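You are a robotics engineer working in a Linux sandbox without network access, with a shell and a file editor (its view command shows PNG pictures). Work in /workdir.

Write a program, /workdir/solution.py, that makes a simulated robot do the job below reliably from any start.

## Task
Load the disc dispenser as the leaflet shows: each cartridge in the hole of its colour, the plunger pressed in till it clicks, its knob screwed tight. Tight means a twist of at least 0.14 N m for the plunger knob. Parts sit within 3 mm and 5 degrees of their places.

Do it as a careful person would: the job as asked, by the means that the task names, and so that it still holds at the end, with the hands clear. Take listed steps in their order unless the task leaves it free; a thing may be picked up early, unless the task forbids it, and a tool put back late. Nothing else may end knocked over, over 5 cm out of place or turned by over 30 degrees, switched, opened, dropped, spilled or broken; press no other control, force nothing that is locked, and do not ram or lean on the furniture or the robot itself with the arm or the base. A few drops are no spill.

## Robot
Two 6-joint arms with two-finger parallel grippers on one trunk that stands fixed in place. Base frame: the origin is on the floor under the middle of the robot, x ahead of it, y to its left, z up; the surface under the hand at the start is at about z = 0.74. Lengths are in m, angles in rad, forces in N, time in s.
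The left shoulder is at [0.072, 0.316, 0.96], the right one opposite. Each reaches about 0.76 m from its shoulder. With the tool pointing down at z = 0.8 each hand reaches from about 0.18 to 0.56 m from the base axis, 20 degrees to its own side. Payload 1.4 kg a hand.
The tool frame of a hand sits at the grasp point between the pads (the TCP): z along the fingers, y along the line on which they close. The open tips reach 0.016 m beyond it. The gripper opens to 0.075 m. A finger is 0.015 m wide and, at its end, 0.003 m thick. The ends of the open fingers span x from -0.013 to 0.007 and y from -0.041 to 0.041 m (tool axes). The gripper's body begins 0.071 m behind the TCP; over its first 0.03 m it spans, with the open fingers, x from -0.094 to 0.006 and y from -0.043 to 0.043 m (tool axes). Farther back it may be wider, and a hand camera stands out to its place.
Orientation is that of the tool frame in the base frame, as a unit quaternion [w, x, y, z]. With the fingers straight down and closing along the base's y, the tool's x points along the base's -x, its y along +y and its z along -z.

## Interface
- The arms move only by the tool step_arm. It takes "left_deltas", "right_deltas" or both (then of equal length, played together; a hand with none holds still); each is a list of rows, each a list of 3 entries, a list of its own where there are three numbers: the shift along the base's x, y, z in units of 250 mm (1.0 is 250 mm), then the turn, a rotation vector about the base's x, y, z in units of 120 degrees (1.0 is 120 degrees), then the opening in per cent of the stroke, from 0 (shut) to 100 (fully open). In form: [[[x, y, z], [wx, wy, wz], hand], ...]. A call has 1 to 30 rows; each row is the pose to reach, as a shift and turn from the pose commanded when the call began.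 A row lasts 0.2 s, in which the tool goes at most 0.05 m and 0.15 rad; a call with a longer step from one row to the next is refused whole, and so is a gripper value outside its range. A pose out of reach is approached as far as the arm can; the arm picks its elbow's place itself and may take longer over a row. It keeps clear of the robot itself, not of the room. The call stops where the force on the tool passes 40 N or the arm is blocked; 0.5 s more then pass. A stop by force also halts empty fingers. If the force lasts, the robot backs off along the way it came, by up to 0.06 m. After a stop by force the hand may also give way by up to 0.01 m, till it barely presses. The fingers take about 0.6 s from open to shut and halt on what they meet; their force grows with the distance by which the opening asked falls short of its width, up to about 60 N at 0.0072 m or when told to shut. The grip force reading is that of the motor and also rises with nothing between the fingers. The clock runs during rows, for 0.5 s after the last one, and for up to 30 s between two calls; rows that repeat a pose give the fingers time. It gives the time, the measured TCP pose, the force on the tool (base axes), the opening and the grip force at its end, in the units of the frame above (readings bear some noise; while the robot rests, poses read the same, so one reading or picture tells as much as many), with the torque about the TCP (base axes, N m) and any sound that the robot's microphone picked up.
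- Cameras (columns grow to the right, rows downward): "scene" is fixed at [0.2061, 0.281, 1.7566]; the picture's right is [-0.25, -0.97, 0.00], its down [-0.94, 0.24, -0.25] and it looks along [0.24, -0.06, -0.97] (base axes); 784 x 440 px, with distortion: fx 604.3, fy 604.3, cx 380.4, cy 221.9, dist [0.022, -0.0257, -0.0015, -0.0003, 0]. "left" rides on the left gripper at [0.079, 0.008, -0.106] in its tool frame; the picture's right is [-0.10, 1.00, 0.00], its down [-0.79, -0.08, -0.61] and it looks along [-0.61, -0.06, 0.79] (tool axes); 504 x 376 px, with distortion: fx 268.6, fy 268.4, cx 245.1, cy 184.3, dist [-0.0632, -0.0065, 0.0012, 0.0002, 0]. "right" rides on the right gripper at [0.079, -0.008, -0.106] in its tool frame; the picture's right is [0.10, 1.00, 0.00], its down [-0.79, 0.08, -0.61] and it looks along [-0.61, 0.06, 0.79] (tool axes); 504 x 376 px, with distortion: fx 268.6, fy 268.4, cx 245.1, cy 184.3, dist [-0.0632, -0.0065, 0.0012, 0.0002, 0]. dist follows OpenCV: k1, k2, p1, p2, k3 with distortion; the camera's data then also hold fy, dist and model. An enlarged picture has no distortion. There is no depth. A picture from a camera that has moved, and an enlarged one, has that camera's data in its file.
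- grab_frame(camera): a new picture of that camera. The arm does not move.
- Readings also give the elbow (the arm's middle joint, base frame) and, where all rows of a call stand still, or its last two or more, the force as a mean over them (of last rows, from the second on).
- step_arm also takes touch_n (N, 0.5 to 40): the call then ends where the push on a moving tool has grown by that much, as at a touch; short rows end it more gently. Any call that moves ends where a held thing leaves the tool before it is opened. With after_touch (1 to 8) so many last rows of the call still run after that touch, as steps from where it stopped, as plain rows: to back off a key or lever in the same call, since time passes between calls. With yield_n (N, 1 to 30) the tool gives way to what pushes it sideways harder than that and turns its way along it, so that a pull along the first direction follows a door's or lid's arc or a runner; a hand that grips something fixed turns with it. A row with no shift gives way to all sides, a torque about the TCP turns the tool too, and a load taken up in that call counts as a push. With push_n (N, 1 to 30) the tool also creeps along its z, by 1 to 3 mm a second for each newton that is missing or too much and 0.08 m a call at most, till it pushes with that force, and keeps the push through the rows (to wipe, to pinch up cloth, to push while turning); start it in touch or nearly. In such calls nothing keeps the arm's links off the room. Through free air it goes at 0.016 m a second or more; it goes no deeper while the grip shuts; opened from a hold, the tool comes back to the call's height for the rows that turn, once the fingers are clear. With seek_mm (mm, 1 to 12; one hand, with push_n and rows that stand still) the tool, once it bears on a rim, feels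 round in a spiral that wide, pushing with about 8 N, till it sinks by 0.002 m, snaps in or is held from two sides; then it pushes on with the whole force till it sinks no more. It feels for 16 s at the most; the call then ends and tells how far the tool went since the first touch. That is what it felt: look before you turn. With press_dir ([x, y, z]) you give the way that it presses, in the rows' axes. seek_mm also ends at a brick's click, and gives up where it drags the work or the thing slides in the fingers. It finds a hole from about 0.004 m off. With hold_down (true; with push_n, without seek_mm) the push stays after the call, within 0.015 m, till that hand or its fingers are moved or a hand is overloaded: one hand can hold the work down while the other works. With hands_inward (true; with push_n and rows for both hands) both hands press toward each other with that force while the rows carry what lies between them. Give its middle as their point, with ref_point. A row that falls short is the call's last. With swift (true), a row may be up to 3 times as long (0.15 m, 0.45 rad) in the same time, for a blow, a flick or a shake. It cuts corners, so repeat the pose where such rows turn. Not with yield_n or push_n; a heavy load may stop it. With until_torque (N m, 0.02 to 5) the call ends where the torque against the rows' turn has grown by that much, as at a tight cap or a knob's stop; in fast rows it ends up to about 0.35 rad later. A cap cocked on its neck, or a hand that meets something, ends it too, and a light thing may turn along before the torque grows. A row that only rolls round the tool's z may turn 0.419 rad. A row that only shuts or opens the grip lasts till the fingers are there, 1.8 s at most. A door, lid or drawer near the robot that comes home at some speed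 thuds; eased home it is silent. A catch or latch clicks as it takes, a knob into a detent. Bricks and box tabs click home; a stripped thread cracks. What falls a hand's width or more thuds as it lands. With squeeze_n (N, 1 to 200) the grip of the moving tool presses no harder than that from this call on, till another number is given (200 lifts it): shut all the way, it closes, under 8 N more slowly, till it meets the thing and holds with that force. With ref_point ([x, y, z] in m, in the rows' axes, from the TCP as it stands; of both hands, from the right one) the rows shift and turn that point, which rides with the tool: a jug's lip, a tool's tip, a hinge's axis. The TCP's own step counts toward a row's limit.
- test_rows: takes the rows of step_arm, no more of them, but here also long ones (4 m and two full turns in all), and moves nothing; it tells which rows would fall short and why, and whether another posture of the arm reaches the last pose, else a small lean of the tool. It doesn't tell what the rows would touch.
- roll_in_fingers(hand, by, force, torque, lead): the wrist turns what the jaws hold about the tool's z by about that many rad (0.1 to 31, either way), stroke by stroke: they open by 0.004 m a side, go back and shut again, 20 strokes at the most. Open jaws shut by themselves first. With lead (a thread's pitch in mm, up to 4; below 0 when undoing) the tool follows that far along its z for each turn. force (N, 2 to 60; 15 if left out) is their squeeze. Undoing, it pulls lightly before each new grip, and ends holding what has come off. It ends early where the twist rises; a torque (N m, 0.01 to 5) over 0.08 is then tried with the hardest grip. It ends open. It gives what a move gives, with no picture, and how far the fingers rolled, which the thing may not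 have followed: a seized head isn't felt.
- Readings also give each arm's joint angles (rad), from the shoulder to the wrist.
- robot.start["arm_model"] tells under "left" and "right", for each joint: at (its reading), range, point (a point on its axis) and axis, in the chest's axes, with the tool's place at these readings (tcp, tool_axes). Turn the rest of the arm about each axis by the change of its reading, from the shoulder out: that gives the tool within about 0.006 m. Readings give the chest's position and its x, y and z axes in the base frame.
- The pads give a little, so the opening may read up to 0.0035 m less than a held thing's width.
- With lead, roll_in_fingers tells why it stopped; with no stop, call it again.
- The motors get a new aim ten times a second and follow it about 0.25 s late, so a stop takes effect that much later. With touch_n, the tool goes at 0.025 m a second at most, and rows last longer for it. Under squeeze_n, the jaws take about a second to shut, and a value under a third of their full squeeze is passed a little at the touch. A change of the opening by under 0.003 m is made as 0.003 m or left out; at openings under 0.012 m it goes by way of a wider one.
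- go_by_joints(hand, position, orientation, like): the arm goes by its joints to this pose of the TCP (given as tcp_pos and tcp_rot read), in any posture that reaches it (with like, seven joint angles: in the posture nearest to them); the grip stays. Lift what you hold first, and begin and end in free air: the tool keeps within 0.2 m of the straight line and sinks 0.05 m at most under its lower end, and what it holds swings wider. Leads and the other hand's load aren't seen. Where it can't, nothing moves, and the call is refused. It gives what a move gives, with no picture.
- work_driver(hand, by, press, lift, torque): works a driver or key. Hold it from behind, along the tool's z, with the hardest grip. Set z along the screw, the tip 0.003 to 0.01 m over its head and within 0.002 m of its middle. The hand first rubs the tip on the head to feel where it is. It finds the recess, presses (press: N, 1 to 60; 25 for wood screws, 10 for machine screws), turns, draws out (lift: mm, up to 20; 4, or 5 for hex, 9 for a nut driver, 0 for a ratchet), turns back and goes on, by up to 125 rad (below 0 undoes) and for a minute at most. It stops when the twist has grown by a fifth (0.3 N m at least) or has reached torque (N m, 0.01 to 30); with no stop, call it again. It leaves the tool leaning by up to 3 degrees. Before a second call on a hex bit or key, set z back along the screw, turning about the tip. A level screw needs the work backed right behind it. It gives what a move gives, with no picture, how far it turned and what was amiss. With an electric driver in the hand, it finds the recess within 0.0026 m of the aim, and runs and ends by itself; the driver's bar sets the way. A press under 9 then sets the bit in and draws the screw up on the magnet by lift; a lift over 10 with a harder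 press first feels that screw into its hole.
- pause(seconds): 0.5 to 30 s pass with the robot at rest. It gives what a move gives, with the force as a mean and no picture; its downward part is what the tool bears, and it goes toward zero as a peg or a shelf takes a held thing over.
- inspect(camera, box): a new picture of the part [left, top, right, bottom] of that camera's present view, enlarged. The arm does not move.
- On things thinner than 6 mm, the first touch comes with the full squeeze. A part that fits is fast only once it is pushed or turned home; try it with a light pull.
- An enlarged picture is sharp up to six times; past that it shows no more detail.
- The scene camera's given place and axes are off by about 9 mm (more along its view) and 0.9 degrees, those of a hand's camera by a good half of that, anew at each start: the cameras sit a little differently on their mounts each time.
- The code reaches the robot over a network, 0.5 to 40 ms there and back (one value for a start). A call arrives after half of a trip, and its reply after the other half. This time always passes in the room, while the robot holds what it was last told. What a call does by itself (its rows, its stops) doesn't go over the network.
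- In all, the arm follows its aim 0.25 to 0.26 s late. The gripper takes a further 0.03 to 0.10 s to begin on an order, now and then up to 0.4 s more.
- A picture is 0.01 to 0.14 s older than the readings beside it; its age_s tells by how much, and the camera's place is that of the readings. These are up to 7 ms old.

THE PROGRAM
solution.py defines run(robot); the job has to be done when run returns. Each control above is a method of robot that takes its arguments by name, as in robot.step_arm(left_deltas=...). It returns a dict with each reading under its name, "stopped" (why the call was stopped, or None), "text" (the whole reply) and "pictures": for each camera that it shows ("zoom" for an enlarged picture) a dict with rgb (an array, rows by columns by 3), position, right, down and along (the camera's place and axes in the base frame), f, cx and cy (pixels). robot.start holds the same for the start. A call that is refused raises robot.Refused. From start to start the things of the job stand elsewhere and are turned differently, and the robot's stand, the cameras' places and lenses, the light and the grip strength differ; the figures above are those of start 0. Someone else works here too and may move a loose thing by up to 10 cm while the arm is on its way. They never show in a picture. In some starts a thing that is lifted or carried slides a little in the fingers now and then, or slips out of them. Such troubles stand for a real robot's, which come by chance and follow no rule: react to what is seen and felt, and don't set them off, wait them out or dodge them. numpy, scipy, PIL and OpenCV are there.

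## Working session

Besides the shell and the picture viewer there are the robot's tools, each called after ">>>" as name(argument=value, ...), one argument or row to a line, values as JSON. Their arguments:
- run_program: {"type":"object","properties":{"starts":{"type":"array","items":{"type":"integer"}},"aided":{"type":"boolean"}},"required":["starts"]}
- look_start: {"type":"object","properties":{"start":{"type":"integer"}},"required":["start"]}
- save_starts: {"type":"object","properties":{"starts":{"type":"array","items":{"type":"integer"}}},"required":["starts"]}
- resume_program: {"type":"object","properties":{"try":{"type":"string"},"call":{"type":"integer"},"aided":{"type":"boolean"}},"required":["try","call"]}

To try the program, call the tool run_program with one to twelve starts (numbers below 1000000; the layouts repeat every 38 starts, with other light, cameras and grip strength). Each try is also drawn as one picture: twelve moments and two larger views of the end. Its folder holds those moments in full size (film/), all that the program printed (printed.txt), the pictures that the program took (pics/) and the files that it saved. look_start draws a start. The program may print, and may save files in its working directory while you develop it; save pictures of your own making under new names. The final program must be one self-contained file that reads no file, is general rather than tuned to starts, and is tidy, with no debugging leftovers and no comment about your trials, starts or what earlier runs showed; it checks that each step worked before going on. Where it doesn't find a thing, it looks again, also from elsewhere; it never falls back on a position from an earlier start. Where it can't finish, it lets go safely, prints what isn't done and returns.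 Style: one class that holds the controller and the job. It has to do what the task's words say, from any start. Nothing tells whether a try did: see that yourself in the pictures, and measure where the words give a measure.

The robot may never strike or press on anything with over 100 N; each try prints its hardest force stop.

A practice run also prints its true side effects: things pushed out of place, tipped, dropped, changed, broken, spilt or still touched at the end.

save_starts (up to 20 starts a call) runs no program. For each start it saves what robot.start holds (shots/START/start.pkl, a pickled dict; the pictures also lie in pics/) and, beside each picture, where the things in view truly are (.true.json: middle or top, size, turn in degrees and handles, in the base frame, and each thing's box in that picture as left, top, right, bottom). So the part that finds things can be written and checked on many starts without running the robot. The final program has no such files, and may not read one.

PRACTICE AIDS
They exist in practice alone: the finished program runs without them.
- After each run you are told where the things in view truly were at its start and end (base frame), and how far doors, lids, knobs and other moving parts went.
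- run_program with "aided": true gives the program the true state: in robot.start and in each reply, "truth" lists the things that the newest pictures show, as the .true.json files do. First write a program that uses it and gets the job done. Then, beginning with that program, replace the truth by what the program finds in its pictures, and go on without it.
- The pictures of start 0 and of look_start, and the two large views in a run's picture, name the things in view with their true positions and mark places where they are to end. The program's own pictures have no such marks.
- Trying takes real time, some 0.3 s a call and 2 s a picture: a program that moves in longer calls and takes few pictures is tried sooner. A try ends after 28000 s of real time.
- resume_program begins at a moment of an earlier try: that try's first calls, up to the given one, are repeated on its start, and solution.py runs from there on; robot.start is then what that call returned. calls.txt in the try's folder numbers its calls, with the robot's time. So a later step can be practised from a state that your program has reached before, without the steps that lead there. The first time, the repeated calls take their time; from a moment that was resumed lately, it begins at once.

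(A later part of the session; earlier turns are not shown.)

```bash
cd /workdir && cat src/a.py
```

```text
"""Load the disc dispenser: six cartridges by colour, the plunger till it clicks, and its knob screwed tight.

The arms are soft and lie off their readings, so each hand is first calibrated by looking at the dispenser's body.
From then on the hand's camera steers each grip and insertion: outlines of the parts are fitted to enlarged pictures,
and a held part and its hole are measured from the same viewpoint.

A pose is a pair (p, R) in the base frame: the TCP or the middle of a thing's top, and its axes as columns.
"""
from collections import namedtuple
from contextlib import suppress
from itertools import chain, product

import cv2
import numpy as np
from scipy.ndimage import gaussian_filter1d
from scipy.optimize import least_squares
from scipy.spatial.transform import Rotation

# The robot
UP = np.array([0.0, 0.0, 1.0])
DOWN = np.diag([-1.0, 1.0, -1.0])  # the tool's axes with the fingers straight down
SIDE = {"left": 1, "right": -1}
SHOULDER = {hand: np.array([0.06, 0.3 * side, 0.96]) for hand, side in SIDE.items()}
WRIST = np.array([0.044, 0.0, 0.1663])  # from the wrist to the TCP, in tool axes
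PAD = np.array([-0.002, 0.0, 0.004])  # from the TCP to where a part is pinched
TIP = np.array([0.005, 0.0, 0.0158])  # from the TCP to between the fingertips
CAMERA = np.array([0.079, 0.0, -0.106])  # from the TCP to the hand's camera
STROKE = 0.075
REACH = 0.69  # from a shoulder, on the level; what lies farther is no part but, say, its picture on the leaflet
STIFFNESS = np.array([80.0, 80.0, 80.0, 10.0, 10.0, 10.0])  # N m per rad
JOINT_LOW = np.array([-2.0, -1.2, 0.8, -1.47, -1.42, -1.98])
JOINT_HIGH = np.array([2.0, 1.95, 2.9, 1.47, 1.42, 1.98])

# The bench
TABLE, TOP = 0.740, 0.825  # heights of the table and of the body's top
CLEAR = 0.94  # the height at which the empty hand travels
LOOKOUTS = [(0.48, 0.22), (0.5, 0.0), (0.5, -0.22), (0.62, -0.1), (0.34, -0.1),
            (0.34, 0.15), (0.62, 0.2), (0.6, -0.36), (0.4, -0.42), (0.45, 0.34)]

# The dispenser
HUES = {"red": 0, "orange": 21, "yellow": 47, "green": 135, "knob": 189, "blue": 219, "purple": 276}
LABEL = {name: i for i, name in enumerate(HUES)}
RINGS = ["red", "yellow", "green", "blue", "orange", "purple"]  # anticlockwise round the body
ORDER = ["green", "yellow", "red", "purple", "orange", "blue", "plunger", "knob"]  # as on the leaflet
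# A part is held "hold" below its top, which stands at "standing" as supplied and belongs "seat" above the body's top.
# Its lower end meets the hole or the stud when it is "mouth" above that place.
Shape = namedtuple("Shape", "length radius hold opening squeeze standing seat mouth")
SHAPES = {colour: Shape(0.084, 0.007, 0.008, 0.028, 35, 0.829, 0.029, 0.055) for colour in RINGS}
SHAPES["plunger"] = Shape(0.116, 0.011, 0.022, 0.036, 55, 0.861, 0.066, 0.050)
SHAPES["knob"] = Shape(0.031, 0.0202, 0.012, 0.060, 35, 0.771, 0.086, 0.011)
LEAD = 0.00125  # of the knob's thread
RUNNING, SEATING, HOLDING = 9, 13, 15  # N on the knob: as it runs, as it seats, after it has taken the body along
FRICTION = 0.14  # N m that the wrist's own friction may add to the twist read
TIGHT = 0.38  # N m read, which leaves well over the 0.14 asked for


# Geometry

def turn(vector):
    return Rotation.from_rotvec(vector).as_matrix()


def rotvec(matrix):
    return Rotation.from_matrix(matrix).as_rotvec()


def about(axis, angle):
    """The rotation about x, y or z (0, 1, 2)."""
    c, s = np.cos(angle), np.sin(angle)
    i, j = (axis + 1) % 3, (axis + 2) % 3
    matrix = np.eye(3)
    matrix[i, i], matrix[i, j], matrix[j, i], matrix[j, j] = c, -s, s, c
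    return matrix


def level(R):
    return about(2, np.arctan2(R[1, 0], R[0, 0]))


def bearing(origin, point):
    return np.arctan2(point[1] - origin[1], point[0] - origin[0])


def within_reach(point):
    return any(np.hypot(*(point - shoulder)[:2]) < REACH for shoulder in SHOULDER.values())


def swivelled(p, R, centre, angle):
    return centre + about(2, angle) @ (p - centre), about(2, angle) @ R


def attitude(yaw, pitch):
    """The tool's axes with the fingers raised from straight down by pitch, toward the direction yaw."""
    return about(2, yaw) @ about(1, -pitch) @ DOWN


def forward(shoulder, q):
    """The tool's pose at these joint angles."""
    plane, hang = about(2, q[0]), about(1, q[1] + q[2] + q[3] - np.pi)
    wrist = (np.array([0.02, 0, 0]) + about(1, q[1]) @ [0, 0, 0.264]
             + about(1, q[1] + q[2] - np.pi / 2) @ [0.245, 0, 0.06] + hang @ [0, 0, -0.074])
    R = plane @ hang @ about(0, q[4]) @ about(2, q[5]) @ DOWN
    return shoulder + plane @ wrist + R @ WRIST, R


def inverse(shoulder, p, R):
    """Joint angles for a tool pose. The elbow stays bent, as the arm is unsteady when stretched out."""
    wrist = p - R @ WRIST - shoulder
    yaw = np.arctan2(wrist[1], wrist[0])
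    M = about(2, -yaw) @ R @ DOWN
    hang, lean, roll = np.arctan2(M[0, 2], M[2, 2]), -np.arcsin(M[1, 2]), np.arctan2(M[1, 0], M[1, 1])
    r, z = np.hypot(*wrist[:2]) - 0.02 + 0.074 * np.sin(hang), wrist[2] + 0.074 * np.cos(hang)
    upper, fore = 0.264, np.hypot(0.245, 0.06)
    bend = np.arccos(np.clip((r * r + z * z - upper ** 2 - fore ** 2) / (2 * upper * fore), -1, 0.88))
    lift = np.arctan2(r, z) - np.arctan2(fore * np.sin(bend), upper + fore * np.cos(bend))
    elbow = bend + np.arctan2(0.06, 0.245)
    return np.array([yaw, lift, elbow, hang + np.pi - lift - elbow, lean, roll])


# Pictures

def project(pic, points):
    local = (np.asarray(points) - pic["p"]) @ pic["R"]
    return local[..., :2] / np.maximum(local[..., 2:], 1e-3) * pic["f"] + pic["centre"]


def ray(pic, uv):
    flat = (np.asarray(uv, float) - pic["centre"]) / pic["f"]
    return np.concatenate([flat, np.ones_like(flat[..., :1])], -1) @ pic["R"].T


def sample(image, uv, outside=np.nan, how=cv2.INTER_LINEAR):
    return cv2.remap(image, np.ascontiguousarray(uv, np.float32), None, how, borderValue=(outside,) * 3)


def classify(image):
    """The LABEL of each pixel's colour; -1 where it has none of them."""
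    hsv = cv2.cvtColor(np.ascontiguousarray(image, np.float32), cv2.COLOR_RGB2HSV)
    apart = np.abs((np.arange(361)[:, None] - np.array(list(HUES.values())) + 180) % 360 - 180)
    table = np.where(apart.min(1) < 25, apart.argmin(1), -1)
    label = table[hsv[..., 0].astype(int)]
    vividness = np.minimum(hsv[..., 1] / 0.27, hsv[..., 1] * hsv[..., 2] / 16)
    return np.where(vividness > np.where(label == LABEL["knob"], 0.6, 1), label, -1)


def camera_pose(raw):
    return np.array(raw["position"]), np.array([raw["right"], raw["down"], raw["along"]]).T


def develop(raw, p, R):
    """A picture freed of grain and colour cast, with its colour labels and its camera."""
    image = cv2.GaussianBlur(raw["rgb"].astype(np.float32), (0, 0), 0.7)
    pixels = image[::4, ::4].reshape(-1, 3)
    grey = pixels[(pixels.min(1) > 0.8 * pixels.max(1)) & (pixels.min(1) > 40)]
    if len(grey):
        image /= np.median(grey / grey.mean(1, keepdims=True), 0)
    return {"image": image, "label": classify(image), "p": p, "R": R, "f": raw["f"],
            "centre": np.array([raw["cx"], raw["cy"]])}
```

```bash
cd /workdir && cat src/b.py
```

```text
# Outlines: lists of (rows of point, tangent and outward direction; the look of the face inside)

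def rim(radius, z, angles, centre=(0, 0)):
    """Outline rows for a circle about an upright axis."""
    out = np.c_[np.cos(angles), np.sin(angles), np.zeros(len(angles))]
    return np.hstack([out * radius + [*centre, z], np.cross(UP, out), out])


def hole_place(colour):
    angle = RINGS.index(colour) * np.pi / 3
    return 0.033 * np.array([np.cos(angle), np.sin(angle), 0])


def profile_of(name):
    """Radius and height (mm, from the top) of a part's corners, with the look of the face that follows each."""
    if name == "plunger":
        return [(0, -0.2, "metal"), (2.8, -0.2, "metal"), (3.6, -1, "metal"), (3.6, -12.1, "grey"),
                (9.75, -12.1, "grey"), (10.75, -13.1, "grey"), (10.75, -65.8, "grey"), (6.8, -65.8, "dark"),
                (6.8, -115, "dark"), (5.8, -115.9, "dark"), (0, -115.9, None)]
    if name == "knob":
        return [(0, 0, name), (8, -0.5, name), (15, -2.2, name), (20.2, -6.4, name), (20, -27.3, name),
                (11, -31, name), (0, -31, None)]
    return [(0, -0.1, name), (5.8, -0.1, name), (6.87, -1.2, name), (6.87, -15.9, None), (5, -15.9, name),
            (5, -51, None), (4.9, -51, "clear"), (4.9, -83, "clear"), (3.9, -83.9, "clear"), (0, -83.9, None)]


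def silhouette(profile, eye):
    """The outline of a turned part as seen from the eye, both in the part's own frame."""
    corners = np.array([corner[:2] for corner in profile]) / 1000
    runs = np.diff(corners, axis=0)
    normals = runs[:, ::-1] * [-1, 1] / np.linalg.norm(runs, axis=1, keepdims=True)
    toward, away = np.arctan2(eye[1], eye[0]), np.hypot(eye[0], eye[1])
    limits = (normals * (corners[:-1] - [0, eye[2]])).sum(1)
    pieces = []
    for i, (_, _, kind) in enumerate(profile[:-1]):
        if kind is None:
            continue
        if abs(limits[i]) < abs(normals[i, 0]) * away:  # the two lines along which the sight grazes this face
            count = int(np.linalg.norm(runs[i]) / 0.0015)
            spots = corners[i] + (np.arange(count)[:, None] + 0.5) / max(count, 1) * runs[i]
            for side in (-1, 1):
                angle = toward + side * np.arccos(limits[i] / (normals[i, 0] * away))
                axes = np.array([[np.cos(angle), np.sin(angle), 0], UP])
                directions = np.tile(np.r_[runs[i] @ axes, normals[i] @ axes], (count, 1))
                pieces.append((np.hstack([spots @ axes, directions]), kind))
        if i + 1 < len(runs) and runs[i] @ normals[i + 1] > 0:  # the arc of a corner that shows only one of its faces
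            angles = np.arange(0, 2 * np.pi, 0.001 / corners[i + 1, 0])
            facing = normals[i:i + 2, :1] * away * np.cos(angles) > limits[i:i + 2, None]
            arc = rim(*corners[i + 1], toward + angles[facing[0] != facing[1]])
            mean = normals[i] + normals[i + 1]
            arc[:, 6:] = arc[:, 6:] * mean[0] + UP * mean[1]
            pieces.append((arc, kind))
    shown = []
    for piece, kind in pieces:
        sight = piece[:, None, :3] + (eye - piece[:, None, :3]) * np.linspace(0.004, 0.2, 30)[:, None]
        radius = np.interp(-sight[..., 2], -corners[:, 1], corners[:, 0], 0, 0)
        shown.append((piece[(np.hypot(sight[..., 0], sight[..., 1]) > radius - 0.0002).all(1)], kind))
    return shown


def outline_of(name, eye):
    if name == "body":
        angles = np.linspace(0, 2 * np.pi, 40, endpoint=False)
        return [(rim(0.0123, 0, angles, hole_place(colour)[:2]), colour) for colour in RINGS]
    return silhouette(profile_of(name), eye)


def outline_lines(pic, name, p, R, hidden):
    """Where a thing's outline shows in a picture, its outward normals, how it follows the pose, and its looks."""
    pieces = outline_of(name, R.T @ (pic["p"] - p))
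    model = np.vstack([piece for piece, _ in pieces])
    kinds = np.repeat([kind for _, kind in pieces], [len(piece) for piece, _ in pieces])
    points = p + model[:, :3] @ R.T
    uv = project(pic, points)
    along = project(pic, points + 1e-4 * model[:, 3:6] @ R.T) - uv
    normal = along[:, ::-1] * [1, -1] / (np.linalg.norm(along, axis=1, keepdims=True) + 1e-12)
    normal *= np.sign(((project(pic, points + 1e-4 * model[:, 6:] @ R.T) - uv) * normal).sum(1))[:, None]
    moves = [*np.eye(3), *[np.cross(e, points - p) for e in np.eye(3)]]
    J = np.array([((project(pic, points + 1e-5 * m) - uv) * normal).sum(1) / 1e-5 for m in moves]).T
    shown = ((uv > 3) & (uv < np.subtract(pic["label"].shape[::-1], 4))).all(1) & ~hidden(points)
    return uv[shown], normal[shown], J[shown], kinds[shown]


def edge_peaks(pic, uv, normal, kinds, reach):
    """How well each pixel along the normals passes for the outline's edge (0 to 1), and that edge's exact offset."""
    steps = np.arange(-reach - 3, reach + 4)
    lines = uv[:, None] + steps[:, None] * normal[:, None]
    tangent = normal[:, None, ::-1] * [1, -1]
    profile = sum(sample(pic["image"], lines + t * tangent) for t in (-1.5, 0, 1.5)) / 3
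    slope = np.nan_to_num(np.linalg.norm(profile[:, 3:-1] - profile[:, 1:-3], axis=-1))
    before, peak, after = slope[:, :-2], slope[:, 1:-1], slope[:, 2:]
    inner, outer = np.nan_to_num(profile[:, :-6]), np.nan_to_num(profile[:, 6:])
    colour = np.array([LABEL.get(kind, -1) for kind in kinds])[:, None]
    inside, outside = classify(inner), classify(outer)
    fits = (inside == colour) & ((outside != colour) | (colour < 0))
    fits &= ~np.isin(kinds, ["grey", "dark"])[:, None] | (inner.sum(-1) < outer.sum(-1))
    alien = (inside >= 0) & (inside != colour) & (kinds != "clear")[:, None] | (outside == colour) & (colour >= 0)
    faint = np.where(np.isin(kinds, ["clear", "knob"]), 3.0, 8.0)[:, None]
    strength = peak ** 2 / (peak ** 2 + faint ** 2) * (peak >= before) * (peak > after)
    offset = steps[3:-3] + 0.5 * (after - before) / np.maximum(2 * peak - before - after, 1e-6)
    return strength * np.select([fits, alien], [1, 0.1], 0.4), offset


def fit_outline(pic, name, p, R, spread, hidden):
    """The pose near (p, R) at which a thing's outline lies on a picture's edges, and the share of it that does.

    The columns of spread are the shifts and turns by which the pose may well be off. A shrinking cloud of
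    trial poses finds the edges; least squares then settle the outline on them.
    """
    def pose(x):
        return p + spread[:3] @ x, turn(spread[3:] @ x) @ R

    noise = np.random.default_rng(0).standard_normal((3000, 6))
    noise[0] = 0
    x, cloud = np.zeros(6), 1.2 * np.eye(6)
    for _ in range(5):
        uv, normal, J, kinds = outline_lines(pic, name, *pose(x), hidden)
        if len(uv) < 12:
            return p, R, 0.0
        steps = noise @ cloud
        shifts = steps @ (J @ spread).T
        reach, blur = min(int(3.5 * shifts.std(0).max()) + 3, 150), max(0.12 * shifts.std(), 0.8)
        strength = 2.5 * blur * gaussian_filter1d(edge_peaks(pic, uv, normal, kinds, reach)[0], blur, mode="constant")
        cells = np.clip(np.rint(shifts).astype(int) + reach, 0, 2 * reach)
        score = np.minimum(strength, 1)[np.arange(len(uv)), cells].mean(1) - 0.004 * ((x + steps) ** 2).sum(1)
        best = steps[np.argsort(-score)[:40]]
        x = x + best[0]
        cloud = 0.7 * np.linalg.cholesky((best - best[0]).T @ (best - best[0]) / len(best) + 1e-6 * np.eye(6)).T
    for _ in range(3):
        uv, normal, J, kinds = outline_lines(pic, name, *pose(x), hidden)
        if len(uv) < 12:
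            return p, R, 0.0
        strength, offset = edge_peaks(pic, uv, normal, kinds, 4)
        nearest = np.arange(len(uv)), (strength * np.exp(-offset.clip(-9, 9) ** 2 / 6)).argmax(1)
        strength, offset = strength[nearest], offset[nearest].clip(-9, 9)
        miss = offset
        for _ in range(4):
            weight = np.sqrt(strength / (1 + (miss / 0.6) ** 2))
            rows = np.vstack([J @ spread * weight[:, None], np.eye(6)])
            step = np.linalg.lstsq(rows, np.r_[offset * weight, -x], rcond=None)[0]
            miss = offset - J @ spread @ step
        x = x + step
    return *pose(x), float(np.sum(strength * (np.abs(miss) < 1)) / max(len(uv), 40))


def leeway(shifts, turns, axes=np.eye(3)):
    """A spread for fit_outline: shifts (mm) along and turns (degrees) about the given axes."""
    return np.kron(np.eye(2), axes) * np.r_[np.divide(shifts, 1000), np.radians(turns)]


# Rough searches in a picture

def plan_grid(near, radius, cell):
    """A level grid of points round a place."""
    ticks = np.arange(-int(radius / cell), int(radius / cell) + 1) * cell
    return np.stack(np.broadcast_arrays(near[0] + ticks, near[1] + ticks[:, None], near[2]), -1)


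def summits(score, floor, count, apart):
    """The cells of the highest separate peaks of a map."""
    score, cells = np.nan_to_num(score, nan=floor), []
    while len(cells) < count and score.max() > floor:
        row, column = np.unravel_index(score.argmax(), score.shape)
        cells.append((row, column))
        score[max(row - apart, 0):row + apart, max(column - apart, 0):column + apart] = floor
    return cells


def spot_upright(pic, name, near, radius, count):
    """Poses of an upright part at which a picture shows a patch of its colour and build."""
    shape, cell = SHAPES[name], 0.001 if radius < 0.05 else 0.002
    grid = plan_grid(near, radius, cell)
    side = np.cross(UP, grid - pic["p"])
    side *= shape.radius / np.linalg.norm(side, axis=-1, keepdims=True)
    if name == "plunger":
        likeness = -np.log(pic["image"].mean(2) + 10) - (pic["label"] >= 0)
        depths = [0.016, 0.03, 0.045, 0.06, 0.073, 0.078]
    else:
        likeness = (pic["label"] == LABEL[name]).astype(float)
        depths = np.linspace(0.002, min(shape.length - 0.008, 0.045), 5)
    likeness = cv2.GaussianBlur(likeness.astype(np.float32), (0, 0), 1)
    left, *inside, right = [np.mean([sample(likeness, project(pic, grid - UP * z + side * s)) for z in depths], 0)
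                            for s in (-1.4, -0.45, 0.45, 1.4)]
    beyond = sample(likeness, project(pic, grid + 1.4 * np.cross(side, UP) + 0.003 * UP))
    score = np.mean(inside, 0) - 0.75 * np.maximum(left, right) - 0.25 * beyond
    return [(grid[i], np.eye(3)) for i in summits(score, 0.1, count, int(0.015 / cell))]


def spot_body(pic, near, radius, count):
    """Poses of the body at which a picture shows its six coloured rings."""
    cell = 0.002
    grid = plan_grid(near, radius + 0.05, cell)
    label = sample(pic["label"].astype(np.float32), project(pic, grid), how=cv2.INTER_NEAREST)
    spread = np.hypot(*np.meshgrid(*[np.arange(-9, 10) * cell] * 2))
    ring, surround = (spread < 0.013) & (spread > 0.007), (spread < 0.018) & (spread > 0.014)
    kernel = (ring / ring.sum() - 0.7 * surround / surround.sum()).astype(np.float32)
    cover = [cv2.filter2D((label == LABEL[colour]).astype(np.float32), -1, kernel) for colour in RINGS]
    cover = np.clip(cover, 0, 0.7) / 0.7 / len(RINGS)
    best, heading = np.zeros(label.shape), np.zeros(label.shape)
    for yaw in np.radians(np.arange(0, 360, 5)):
        shifts = [np.round(about(2, yaw) @ hole_place(colour) / cell).astype(int) for colour in RINGS]
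        score = sum(np.roll(c, (-s[1], -s[0]), (0, 1)) for c, s in zip(cover, shifts))
        heading[score > best] = yaw
        best = np.maximum(best, score)
    return [(grid[i], about(2, heading[i])) for i in summits(best * np.isfinite(label), 0.15, count, 6)]


def spot_tips(grey, expected):
    """Where the two dark fingers end, near the pixels at which they are expected; None if that isn't plain."""
    tips = []
    for u, v in expected.astype(int):
        left, top = max(u - 70, 0), max(v - 70, 0)
        window = grey[top:v + 80, left:u + 70]
        dark = window < (np.percentile(window[-30:], 10) + np.median(window[:30])) / 2
        _, patches = cv2.connectedComponents(dark.astype(np.uint8))
        rows, columns = np.nonzero(patches == 1 + np.bincount(patches[-1], minlength=2)[1:].argmax())
        if not len(rows) or rows.min() == 0:
            return None
        tips.append([left + columns[rows < rows.min() + 4].mean(), top + rows.min() - 0.5])
    return np.array(tips)


# Room for the hand

def hand_points(opening):
    """Points on the fingers, the gripper's body and its camera (tool frame), each with the room it should have."""
    fingers = [[x, side * (opening / 2 + out * (0.003 + 0.2 * back)), 0.016 - back, 0.005]
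               for back in np.linspace(0, 0.08, 11) for x in np.linspace(-0.007 - back, 0.006, 2 + int(back / 0.012))
               for side in (-1, 1) for out in (0, 1)]
    housing = [[x, y, -0.071, 0.015] for x in np.linspace(-0.094, 0.006, 6) for y in np.linspace(-0.043, 0.043, 5)]
    camera = [[x, y, z, 0.025] for x in (0.04, 0.07, 0.1) for y in (-0.02, 0, 0.02) for z in (-0.13, -0.1)]
    return np.array(fingers + housing + camera)


def crowding(shoulder, p, R):
    """How far a hand at this pose is inside the room that it should leave round the robot's shoulder and trunk."""
    camera, wrist = p + R @ CAMERA, p - R @ WRIST
    return max(0.125 - np.hypot(*(camera - shoulder)[:2]), 0.15 - np.hypot(*(wrist - shoulder)[:2]),
               min(0.22 - camera[0], 0.9 - camera[2]), min(0.26 - p[0], 0.9 - p[2]), 0)


def posts_of(name, p, R):
    """A thing as a few upright posts: x, y, radius, bottom, top."""
    if name == "body":
        return [[*p[:2], 0.054, TABLE, p[2]]]
    shape, slant = SHAPES[name], np.hypot(*R[:2, 2])
    if name == "plunger" and slant < 0.1:
        return [[*p[:2], radius, p[2] - low, p[2] - high]
                for radius, low, high in [(0.004, 0.011, 0), (0.011, 0.066, 0.011), (0.007, 0.116, 0.066)]]
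    ends, bulge = p - np.linspace(0, shape.length, 2 + int(8 * slant))[:, None] * R[:, 2], shape.radius * slant
    return [[*(a + b)[:2] / 2, shape.radius, min(a[2], b[2]) - bulge, max(a[2], b[2]) + bulge]
            for a, b in zip(ends, ends[1:])]


def clearance(points, posts):
    """How far points are from the table and from the posts; negative inside them."""
    aside = np.linalg.norm(points[..., None, :2] - posts[:, :2], axis=-1) - posts[:, 2]
    beyond = np.maximum(points[..., None, 2] - posts[:, 4], posts[:, 3] - points[..., None, 2])
    apart = np.hypot(np.maximum(aside, 0), np.maximum(beyond, 0)) + np.minimum(np.maximum(aside, beyond), 0)
    return np.minimum(apart.min(-1, initial=1), points[..., 2] - TABLE)


def grasp_point(name, p, R, tool_R):
    """Where the TCP is when it holds a part at that pose."""
    return p - R[:, 2] * SHAPES[name].hold - tool_R @ PAD


def carry_lift(name, p):
    """How far a part with its top at p has to rise to pass over everything."""
    return max((0.905 if name == "knob" else 0.878) + SHAPES[name].length - p[2], 0.02)
```

```bash
cd /workdir && sed -n 1,460p src/c.py
```

```text
class Loader:
    """Controls one arm at a time, self.hand, and does the job with it. A step that goes wrong raises RuntimeError."""

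    def __init__(self, robot):
        self.robot = robot
        self.state = dict(robot.start)  # the latest readings
        self.lens = robot.start["pictures"]
        self.hand = "left"
        self.aim = {hand: self.motors(hand) for hand in SIDE}  # the angles to which the motors were last sent
        self.astray = set(SIDE)  # the hands whose aim is known only roughly
        self.opening = {hand: STROKE for hand in SIDE}
        self.drag = {hand: np.array([6, 22, 14, 12, 11, 12]) / 1000 for hand in SIDE}  # by which joints trail their aim
        self.bias = {hand: np.zeros(6) for hand in SIDE}  # by which they sag below it
        self.offset = {hand: np.zeros(6) for hand in SIDE}  # by which they lie off their readings
        self.shoulder = dict(SHOULDER)
        self.mount = {}  # each camera's pose in its tool's frame
        for hand in SIDE:
            (p, R), (camera_p, camera_R) = self.tool(hand), camera_pose(self.lens[hand])
            self.mount[hand] = R.T @ (camera_p - p), turn(rotvec(R.T @ camera_R))
        self.calibrated, self.parked, self.ready = [], set(), False
        self.poses = {}  # where the body and the parts were last seen
        self.stands = {}  # the bit of block under each part, as a post
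        self.placed = []
        self.held = None  # the held part's name, and its pose in the tool's frame
        self.heard = ""

    # Moving an arm

    def read(self, reply):
        self.state.update(reply)
        self.heard += reply.get("heard") or ""
        return reply

    def width(self):
        return self.state[self.hand + "_width"]

    def motors(self, hand=None):
        hand = hand or self.hand
        j, side = self.state[hand + "_joint angles"], SIDE[hand]
        return np.array([-side * j[0], j[1], j[3], j[4], side * (j[5] - np.pi / 2), side * j[6]])

    def tool(self, hand=None):
        hand = hand or self.hand
        return forward(self.shoulder[hand], self.motors(hand) + self.offset[hand])

    def angles(self, p, R, hand=None):
        """The motors' angles for a tool pose."""
        hand = hand or self.hand
        return inverse(self.shoulder[hand], p, R) - self.offset[hand]

    def levers(self, q, point=None):
        """How the TCP, or another point that rides with the tool, follows each motor at these angles."""
        shoulder, q = self.shoulder[self.hand], q + self.offset[self.hand]
        p, R = forward(shoulder, q)
        local = np.zeros(3) if point is None else R.T @ (point - p)
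        moved = [forward(shoulder, q + 1e-5 * e) for e in np.eye(6)]
        return np.array([p1 - p + (R1 - R) @ local for p1, R1 in moved]).T / 1e-5

    def command(self, aims, **options):
        """Send the motors through these angles."""
        hand, shoulder, rows = self.hand, SHOULDER[self.hand], []
        self.parked.discard(hand)
        for aim in aims:
            last = rows[-1] if rows else self.aim[hand]
            (p0, R0), (p1, R1) = forward(shoulder, last), forward(shoulder, aim)
            count = int(max(np.linalg.norm(p1 - p0) / 0.045, np.linalg.norm(rotvec(R1 @ R0.T)) / 0.135)) + 1
            rows += list(np.linspace(last, aim, count + 1)[1:])
        for chunk in np.array_split(rows, (len(rows) + 29) // 30):
            p0, R0 = forward(shoulder, self.aim[hand])
            deltas = [[((p - p0) / 0.25).tolist(), (rotvec(R @ R0.T) / np.radians(120)).tolist(),
                       100 * self.opening[hand] / STROKE] for p, R in (forward(shoulder, q) for q in chunk)]
            reply = self.read(self.robot.step_arm(**{hand + "_deltas": deltas}, **options))
            self.aim[hand] = chunk[-1]
            if reply["stopped"] or "out of reach" in reply["text"]:
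                self.guess_aim()
                raise RuntimeError(reply["stopped"] or "the arm fell short of a pose")

    def guess_aim(self):
        """After a stop, tell roughly from the motors' effort at which angles they now aim."""
        hand, reply = self.hand, self.read(self.robot.pause(seconds=2))
        q, force = self.motors(), reply.get(hand + "_mean force", reply[hand + "_wrist_force"])
        self.aim[hand] = q - np.r_[force @ self.levers(q)[:, :3], 0, 0, 0] / STIFFNESS
        self.astray.add(hand)

    def find_aim(self):
        """Rock the free arm either way: what the motors aim at lies midway between the places where it rests."""
        hand, centre, ends = self.hand, self.aim[self.hand], []
        for way in (-1, 1, -1):
            self.command([centre + way * np.array([0.03, 0.06, -0.06, 0.05, 0.05, 0.05])] * 5)
            ends.append(self.motors())
        self.say('  aim off by', hand, ((np.mean(ends[1:], 0) + self.bias[hand] - centre) * 1000).round(), (np.diff(ends[1:], axis=0) * 500).round())
        self.aim[hand] = self.aim[hand] + np.mean(ends[1:], 0) + self.bias[hand] - centre
        self.astray.discard(hand)

    def drive(self, path, learn=True, push=0):
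        """Follow a path of angles, leading each joint by its friction and by what a downward push (N) takes."""
        hand = self.hand
        path = np.vstack([self.motors(), np.clip(path, JOINT_LOW - [0, 0, 0.1, 0, 0, 0] - 0.04, JOINT_HIGH + 0.04)])
        lead = np.clip(np.diff(path, axis=0) * (len(path) - 1) / 0.002, -1, 1)
        centres = path + self.bias[hand]
        if push:
            centres -= [push * self.levers(q)[2] / STIFFNESS for q in path]
        aims = centres[1:] + lead * self.drag[hand]
        first = centres[0] + 0.8 * lead[0] * self.drag[hand]
        rest = centres[-1] + 0.4 * lead[-1] * self.drag[hand]
        settling = 5 if path[:, 2].min() < 1 and np.ptp(path[:, 2]) > 0.1 else 2
        self.command([first, *aims, *[aims[-1]] * settling, rest])
        if learn and hand not in self.astray:
            short = np.clip(path[-1] - self.motors(), -0.01, 0.01) * (np.abs(lead[-1]) == 1)
            self.bias[hand] += 0.2 * short
            self.drag[hand] = np.clip(self.drag[hand] + 0.2 * short * lead[-1], 0.002, 0.045)

    def move(self, p, R=None, pace=0.03, **options):
        """Take the TCP to a pose, sweeping round the shoulder, by about pace metres a row."""
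        shoulder, (p0, R0) = self.shoulder[self.hand], self.tool()
        sweep = bearing(shoulder, p) - bearing(shoulder, p0)
        end, R = swivelled(p, R0 if R is None else R, shoulder, -sweep)
        twist = self.angles(end, R)[5] - self.angles(p0, R0)[5]
        swing = rotvec(about(2, -twist) @ R @ R0.T)
        count = int(max(np.linalg.norm(p - p0) / pace, (abs(twist) + np.linalg.norm(swing)) / 0.11)) + 2
        shares = np.linspace(0, 1, count + 1)[1:]
        shares = 0.5 * shares + 0.25 * (1 - np.cos(np.pi * shares))
        path = np.array([self.angles(p0 + s * (end - p0), about(2, s * twist) @ turn(s * swing) @ R0) for s in shares])
        path[:, 0] += shares * sweep
        self.drive(path, **options)

    def swivel(self, centre, angle, sink=0.0, push=0):
        """Turn the hand about the upright through a point."""
        p, R = self.tool()
        shares = np.linspace(0, 1, int(abs(angle) / 0.11) + 2)[1:]
        path = [self.angles(*swivelled(p - s * sink * UP, R, centre, s * angle)) for s in shares]
        self.drive(path, learn=False, push=push)

    def nudge(self, change, **options):
        self.drive([self.motors() + change], **options)

    def press(self, force):
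        self.nudge(np.zeros(6), learn=False, push=force)

    def rise(self, height=CLEAR, **options):
        p = self.tool()[0]
        if p[2] < height - 0.008:
            self.move(np.r_[p[:2], height], **options)

    def grip(self, opening, force=None):
        self.opening[self.hand] = opening
        self.command([self.aim[self.hand]] * 3, **({"squeeze_n": force} if force else {}))

    def leftmost(self):
        """How far to the left a hand may go, as the bench ends at a wall there."""
        return max(self.poses["body"][0][1] + 0.33, 0.35) if "body" in self.poses else 0.35

    def park(self):
        if self.hand not in self.parked:
            self.rise()
            y = min(0.46 * SIDE[self.hand], self.leftmost())
            self.move(np.array([0.285 if abs(y) < 0.42 else 0.25, y, 0.99]), attitude(0, 0.1))
            if self.hand in self.astray:
                self.find_aim()
            self.parked.add(self.hand)

    def use(self, hand):
        """Go on with this hand, which has to be empty; the other one is parked."""
        if hand != self.hand or hand in self.astray:
            self.park()
            self.hand = hand

    # What is known of the things

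    def target(self, name):
        """The pose in which a part belongs."""
        p, R = self.poses["body"]
        return p + R @ (UP * SHAPES[name].seat + (hole_place(name) if name in RINGS else 0)), R

    def held_pose(self):
        p, R = self.tool()
        return p + R @ self.held[1], R @ self.held[2]

    def pose(self, name):
        return self.held_pose() if self.held and self.held[0] == name else self.poses[name]

    def height(self, name):
        """How far above its place a part was last known to be."""
        p, R = self.target(name)
        return (self.pose(name)[0] - p) @ R[:, 2]

    def entered(self, name):
        """Whether a part was last known to be in its hole, or on the stud."""
        if name not in self.poses:
            return False
        (p, R), height = self.target(name), self.height(name)
        aside = np.linalg.norm(self.pose(name)[0] - p - height * R[:, 2])
        return bool(aside < 0.008 and -0.008 < height < SHAPES[name].mouth - 0.002)

    def forget(self, name):
        self.poses.pop(name, None)
        self.stands.pop(name, None)

    def posts(self, without):
        """All that is known to be on the table or in the hand, but for one thing."""
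        poses = {name: self.target(name) if name in self.placed else self.pose(name) for name in self.poses}
        posts = [post for name, pose in poses.items() if name != without for post in posts_of(name, *pose)]
        return np.reshape(posts + list(self.stands.values()), (-1, 5))

    # Seeing

    def camera(self):
        raw, (p, R), (mount_p, mount_R) = self.lens[self.hand], self.tool(), self.mount[self.hand]
        return {"p": p + R @ mount_p, "R": R @ mount_R, "f": raw["f"], "centre": np.array([raw["cx"], raw["cy"]])}

    def overview(self):
        """All that the scene camera shows."""
        height, width = self.lens["scene"]["rgb"].shape[:2]
        raw = self.robot.inspect(camera="scene", box=[0, 0, width, height])["pictures"]["zoom"]
        return develop(raw, *camera_pose(raw))

    def look(self, points, margin):
        """An enlarged picture, by the hand's camera, of some points and a margin round them."""
        camera, points = self.camera(), np.atleast_2d(points)
        uv = project(camera, points)
        pad = margin * camera["f"] / np.maximum((points - camera["p"]) @ camera["R"][:, 2:], 0.05)
        size = np.array(self.lens[self.hand]["rgb"].shape[1::-1])
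        low = np.clip((uv - pad).min(0), 0, size - 40)
        high = np.clip((uv + pad).max(0), low + 40, size)
        raw = self.robot.inspect(camera=self.hand, box=[int(v) for v in (*low, *high)])["pictures"]["zoom"]
        return develop(raw, camera["p"], camera["R"])

    def look_at(self, name, p, R, margin=0.012):
        return self.look([p, p - R[:, 2] * SHAPES[name].length], SHAPES[name].radius + margin)

    def fit(self, pic, name, p, R, spread):
        """Fit a thing's outline, leaving out what the fingers and the other things hide."""
        posts, (tool_p, tool_R), gap = self.posts(name), self.tool(), self.width() / 2 - 0.0006
        posts = posts[np.linalg.norm(posts[:, :2] - p[:2], axis=1) < 0.2]

        def hidden(points):
            sight = pic["p"] - points
            sight /= np.linalg.norm(sight, axis=1, keepdims=True)
            lines = points[:, None] + sight[:, None] * np.arange(0.002, 0.13, 0.005)[:, None]
            x, y, z = np.moveaxis((lines - tool_p) @ tool_R, -1, 0)
            fingers = (x < 0.008) & (x > z - 0.026) & (z < 0.017) & (abs(y) > gap) & (abs(y) < gap + 0.007 - 0.2 * z)
            return (fingers | (clearance(lines, posts) < 0)).any(1)

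        return self.note(name, pic, hidden, fit_outline(pic, name, p, R, spread, hidden))

    def see_body(self, radius=0.015, near=None):
        """Whether the body shows within that radius of where it was, or of another place; its pose is renewed."""
        known = [(*self.poses["body"], 0.4)] if near is None else []
        near, calibrated = known[0][0] if known else near, self.hand in self.calibrated
        pic = self.look(near, 0.045 + radius)
        spread = leeway([3, 3, 2.5], [0.8, 0.8, 2]) if calibrated else leeway([6, 6, 10], [5, 5, 3])
        heights = [TOP] if calibrated else [TOP, TOP + 0.025, TOP - 0.025]
        spotted = ((*pose, 0.5) for height in heights for pose in spot_body(pic, np.r_[near[:2], height], radius, 2))
        for p, R, least in chain(known, spotted):
            p, R, share = self.fit(pic, "body", p, level(R), spread)
            if share < 0.7 or not calibrated:
                p, R, share = self.fit(pic, "body", p, level(R) if calibrated else R, spread)
            if share > least and within_reach(p):
                self.poses["body"] = p, R
                return True
        return False

    def see_part(self, name, radius=0.0, pose=None, least=0.3):
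        """Find a standing part at or round a pose, trying farther along the line of sight while it fits badly."""
        p, R = pose or self.poses[name]
        pic = self.look_at(name, p, R, 0.012 + radius)
        sight = (p - pic["p"]) / np.linalg.norm(p - pic["p"])
        axes = about(2, np.arctan2(sight[1], sight[0]))
        guesses = [(p, R)] + (spot_upright(pic, name, p, radius, 2) if radius else [])
        tries = [(guesses[0], 0.0025 * axes[:, 0], 0.72), *[(guess, 0.008 * axes[:, 0], 0.72) for guess in guesses],
                 *[(guess, 0.016 * sight, 0.6) for guess in guesses[:2]]]
        best = least - 0.05
        for guess, depth, enough in tries:
            if best < enough:
                spread = leeway([0, 2.5, 1.5], [1, 1, 0], axes)
                spread[:3, 0] = depth
                p, R, share = self.fit(pic, name, *guess, spread)
                if share > best + 0.05:
                    best, self.poses[name] = share, (p, R)
        return best > least

    def see_seated(self, name, height):
        """Whether a part shows in its hole or on the stud, about that far above its place."""
        if not self.see_body():
            return False
        p, R = self.target(name)
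        p = p + height * R[:, 2]
        p, R, share = self.fit(self.look_at(name, p, R), name, p, R, leeway([0.4, 0.4, 4], [0.7, 0.7, 0]))
        if share > 0.3:
            self.poses[name] = p, R
        return share > 0.3

    def follow(self, name, radius=0.0):
        """Look at a part anew. One that sits in the body is followed by way of the body."""
        if not self.entered(name):
            return self.see_part(name, radius)
        height, seen = self.height(name), self.see_body(max(radius, 0.015))
        p, R = self.target(name)
        self.poses[name] = p + height * R[:, 2], R
        return seen

    def see_held(self, whole=False):
        """Check that the part is still in the fingers, and see how it has slid and pivoted there.

        Its distance from the camera is trusted only when its whole length shows.
        """
        name, (p, R), (tool_p, tool_R) = self.held[0], self.held_pose(), self.tool()
        if self.width() < 0.0065:
            self.poses[name], self.held = (p, R), None
            raise RuntimeError(f"the {name} part is not in the fingers")
        pic, best = self.look_at(name, p, R), 0.13
        axes = np.c_[np.cross(tool_R[:, 1], R[:, 2]), tool_R[:, 1], R[:, 2]]
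        for slide, pivot in [(1, 1), (5, 5), (7, 20)]:
            spread = leeway([slide * (1 if whole and name != "knob" else 0.1), 0.4, slide], [0.5, pivot, 0], axes)
            spread[:3, 4] = np.cross(spread[3:, 4], p - tool_p - tool_R @ PAD)
            seen_p, seen_R, share = self.fit(pic, name, p, R, spread)
            if share > best + 0.12:
                best, self.held = share, (name, tool_R.T @ (seen_p - tool_p), tool_R.T @ seen_R)
            if best > 0.7 or (best > 0.35 and pivot > 1):
                break
        return best > 0.2

    # Finding things

    def view(self, point, swing=0.0, pitch=0.45, away=0.22, height=CLEAR):
        """Bring the hand's camera to look at a point, from as near that direction as the arm allows."""
        for ease, limit in product(np.arange(0, 1.01, 0.05), (0.9, 0)):
            R = attitude(bearing(SHOULDER[self.hand], point) + swing * (1 - ease ** 2), pitch + ease * (limit - pitch))
            sight = R @ [-0.35, 0, 0.94]
            p = point - sight * max(away, 0.15 / -sight[2]) - R @ self.mount[self.hand][0]
            p[2] = max(p[2], height)
            if self.strain(self.hand, p, R) < 1.5:
                self.rise(height)
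                self.move(p, R)
                return True
        return False

    def nearer_hand(self, point):
        return min(self.calibrated or SIDE,
                   key=lambda hand: np.linalg.norm(point - SHOULDER[hand]) - 0.08 * (hand == self.hand))

    def find_body(self):
        """Find the body anywhere: by the hand's camera as it stands, by the scene camera, by looking round."""
        if "body" in self.poses and self.see_body(0.12):
            return
        middle, height = np.array([0.48, 0, TOP]), self.tool()[0][2] if self.held else CLEAR
        leads = [p for p, _ in spot_body(self.overview(), middle, 0.45, 1)]
        leads += [self.poses["body"][0]] if "body" in self.poses else []
        for swing, point in product((0, 0.7, -0.7), leads + [np.array([x, y, TOP]) for x, y in LOOKOUTS]):
            if not self.held:
                self.use(self.nearer_hand(point))
            if self.view(point, swing, away=0.28, height=height) and self.see_body(0.14, point):
                return
        raise LookupError("the dispenser's body was not found")

    def identify(self, pic, name, near):
        """Take a closer look at what may be a part in a picture, standing in its block or on the table."""
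        shape = SHAPES[name]
        for in_block in [False] if name == "knob" else [True, False]:
            top = np.r_[near[:2], shape.standing if in_block else TABLE + shape.length]
            for p, R in spot_upright(pic, name, top, 0.22, 3 if in_block else 2):
                if np.linalg.norm((p - self.poses["body"][0])[:2]) < 0.06 or not within_reach(p):
                    continue
                if in_block:
                    self.stands[name] = np.r_[p[:2], 0.028, TABLE, 0.777]
                least = 0.6 if name == "knob" else 0.55
                if self.see_part(name, 0.012, (p, R), least) and within_reach(self.poses[name][0]):
                    return True
                self.forget(name)
        return False

    def search(self, names):
        """Look for parts round where they were last seen, then all over the table, till the first is found."""
        missing = list(names)
        leads = [self.poses[names[0]][0][:2]] if names[0] in self.poses else []
        for name in names:
            self.forget(name)
        lookouts = sorted(LOOKOUTS[:4], key=lambda xy: -xy[1] * SIDE[self.hand]) + LOOKOUTS[4:]
        for swing in (0, 0.8, -0.8):
            for x, y in leads + lookouts:
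                point = np.array([x, y, 0.78])
                self.use(self.nearer_hand(point))
                self.opening[self.hand] = STROKE
                if not self.view(point, swing, away=0.33):
                    continue
                pic = self.look(point, 0.3)
                self.wide(pic)
                missing = [name for name in missing if not self.identify(pic, name, point)]
                if names[0] not in missing and (len(names) < len(ORDER) or not missing):
                    return
            if names[0] not in missing:
                return
        raise LookupError(f"the {names[0]} part was not found")

    # Calibrating

    def fingertips(self):
        p, R = self.tool()
        return p + (TIP + np.outer([-0.5, 0.5], [0, STROKE + 0.0031, 0])) @ R.T

    def fit_mount(self, pics):
        """Find the camera's place on the hand from the open fingertips, which alone stay dark in all pictures."""
        (p, R), tips = self.tool(), self.fingertips()
        seen = spot_tips(np.max([pic["image"].mean(2) for pic in pics], 0), project(pics[-1], tips))
        if seen is None:
            return False
        rays, gap = ray(pics[-1], seen), tips[1] - tips[0]
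        rays *= np.linalg.lstsq(np.c_[-rays[0], rays[1]], gap, rcond=None)[0][:, None]
        if np.linalg.norm(rays[1] - rays[0] - gap) > 0.002:
            return False
        self.mount[self.hand] = R.T @ ((tips - rays).mean(0) - p), self.mount[self.hand][1]
        return True

    def fit_arm(self, sightings):
        """Find the joints' offsets and the camera's mounting with which the body stands still and level.

        The shoulder is shifted so that the TCP's reading stays true with the hand hanging straight ahead.
        """
        hand, (mount_p, mount_R) = self.hand, self.mount[self.hand]
        ahead = SHOULDER[hand] + [0.35, 0, 0]
        home = inverse(SHOULDER[hand], ahead, DOWN)

        def shoulder(x):
            return ahead - forward(np.zeros(3), home + x[:6])[0] + x[12] * UP

        def mount(x):
            return TIP + x[6:9] + turn(x[9:12]) @ (mount_p - TIP), turn(x[9:12]) @ mount_R

        def bodies(x):
            camera_p, camera_R = mount(x)
            for q, p, R in sightings:
                tool_p, tool_R = forward(shoulder(x), q + x[:6])
                yield tool_p + tool_R @ (camera_p + camera_R @ p), tool_R @ camera_R @ R

        def misses(x):
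            found = list(bodies(x))
            flat = [[(p[2] - TOP) / 0.001, *(R[:2, 2] / 0.003)] for p, R in found]
            still = [[*((p1 - p0)[:2] / 0.0015), rotvec(R1 @ R0.T)[2] / 0.005]
                     for (p0, R0), (p1, R1) in zip(found, found[1:])]
            likely = x / np.repeat([0.01, 0.08, 0.0005, 0.007, 0.003], [3, 3, 3, 3, 1])
            return np.r_[np.ravel(flat), np.ravel(still), likely]

        x = least_squares(misses, np.zeros(13), loss="soft_l1", x_scale=0.01).x
        x = least_squares(misses, x, loss="cauchy", f_scale=2, x_scale=0.01).x
        self.offset[hand], self.mount[hand], self.shoulder[hand] = x[:6], mount(x), shoulder(x)
        self.poses["body"] = list(bodies(x))[-1]
        self.say('cal', hand, len(sightings), np.degrees(x[:6]).round(1), ((shoulder(x) - SHOULDER[hand]) * 1000).round(1), 'res', np.abs(misses(x)[:-13]).max().round(1), np.std(misses(x)[:-13]).round(2), 'body', self.poses["body"][0])
        self.calibrated.append(hand)

    def calibrate(self):
        """Look at the body from several sides to learn how the hand and its camera lie off the motors' readings."""
        sightings, pics = [], []
        views = [(0.9, 0.5), (0.45, 0.15), (0, 0.7), (-0.45, 0.15), (-0.9, 0.5), (0, 0.3), (0.7, 0.7), (-0.7, 0.7)]
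        for swing, pitch in views * 2:
            near = np.r_[self.poses["body"][0][:2], TOP]
            if not self.view(near, swing, pitch):
                continue
            if self.see_body(0.05, near) or self.see_body(0.13, near):
                camera, (p, R) = self.camera(), self.poses["body"]
                sightings.append((self.motors(), camera["R"].T @ (p - camera["p"]), camera["R"].T @ R))
```

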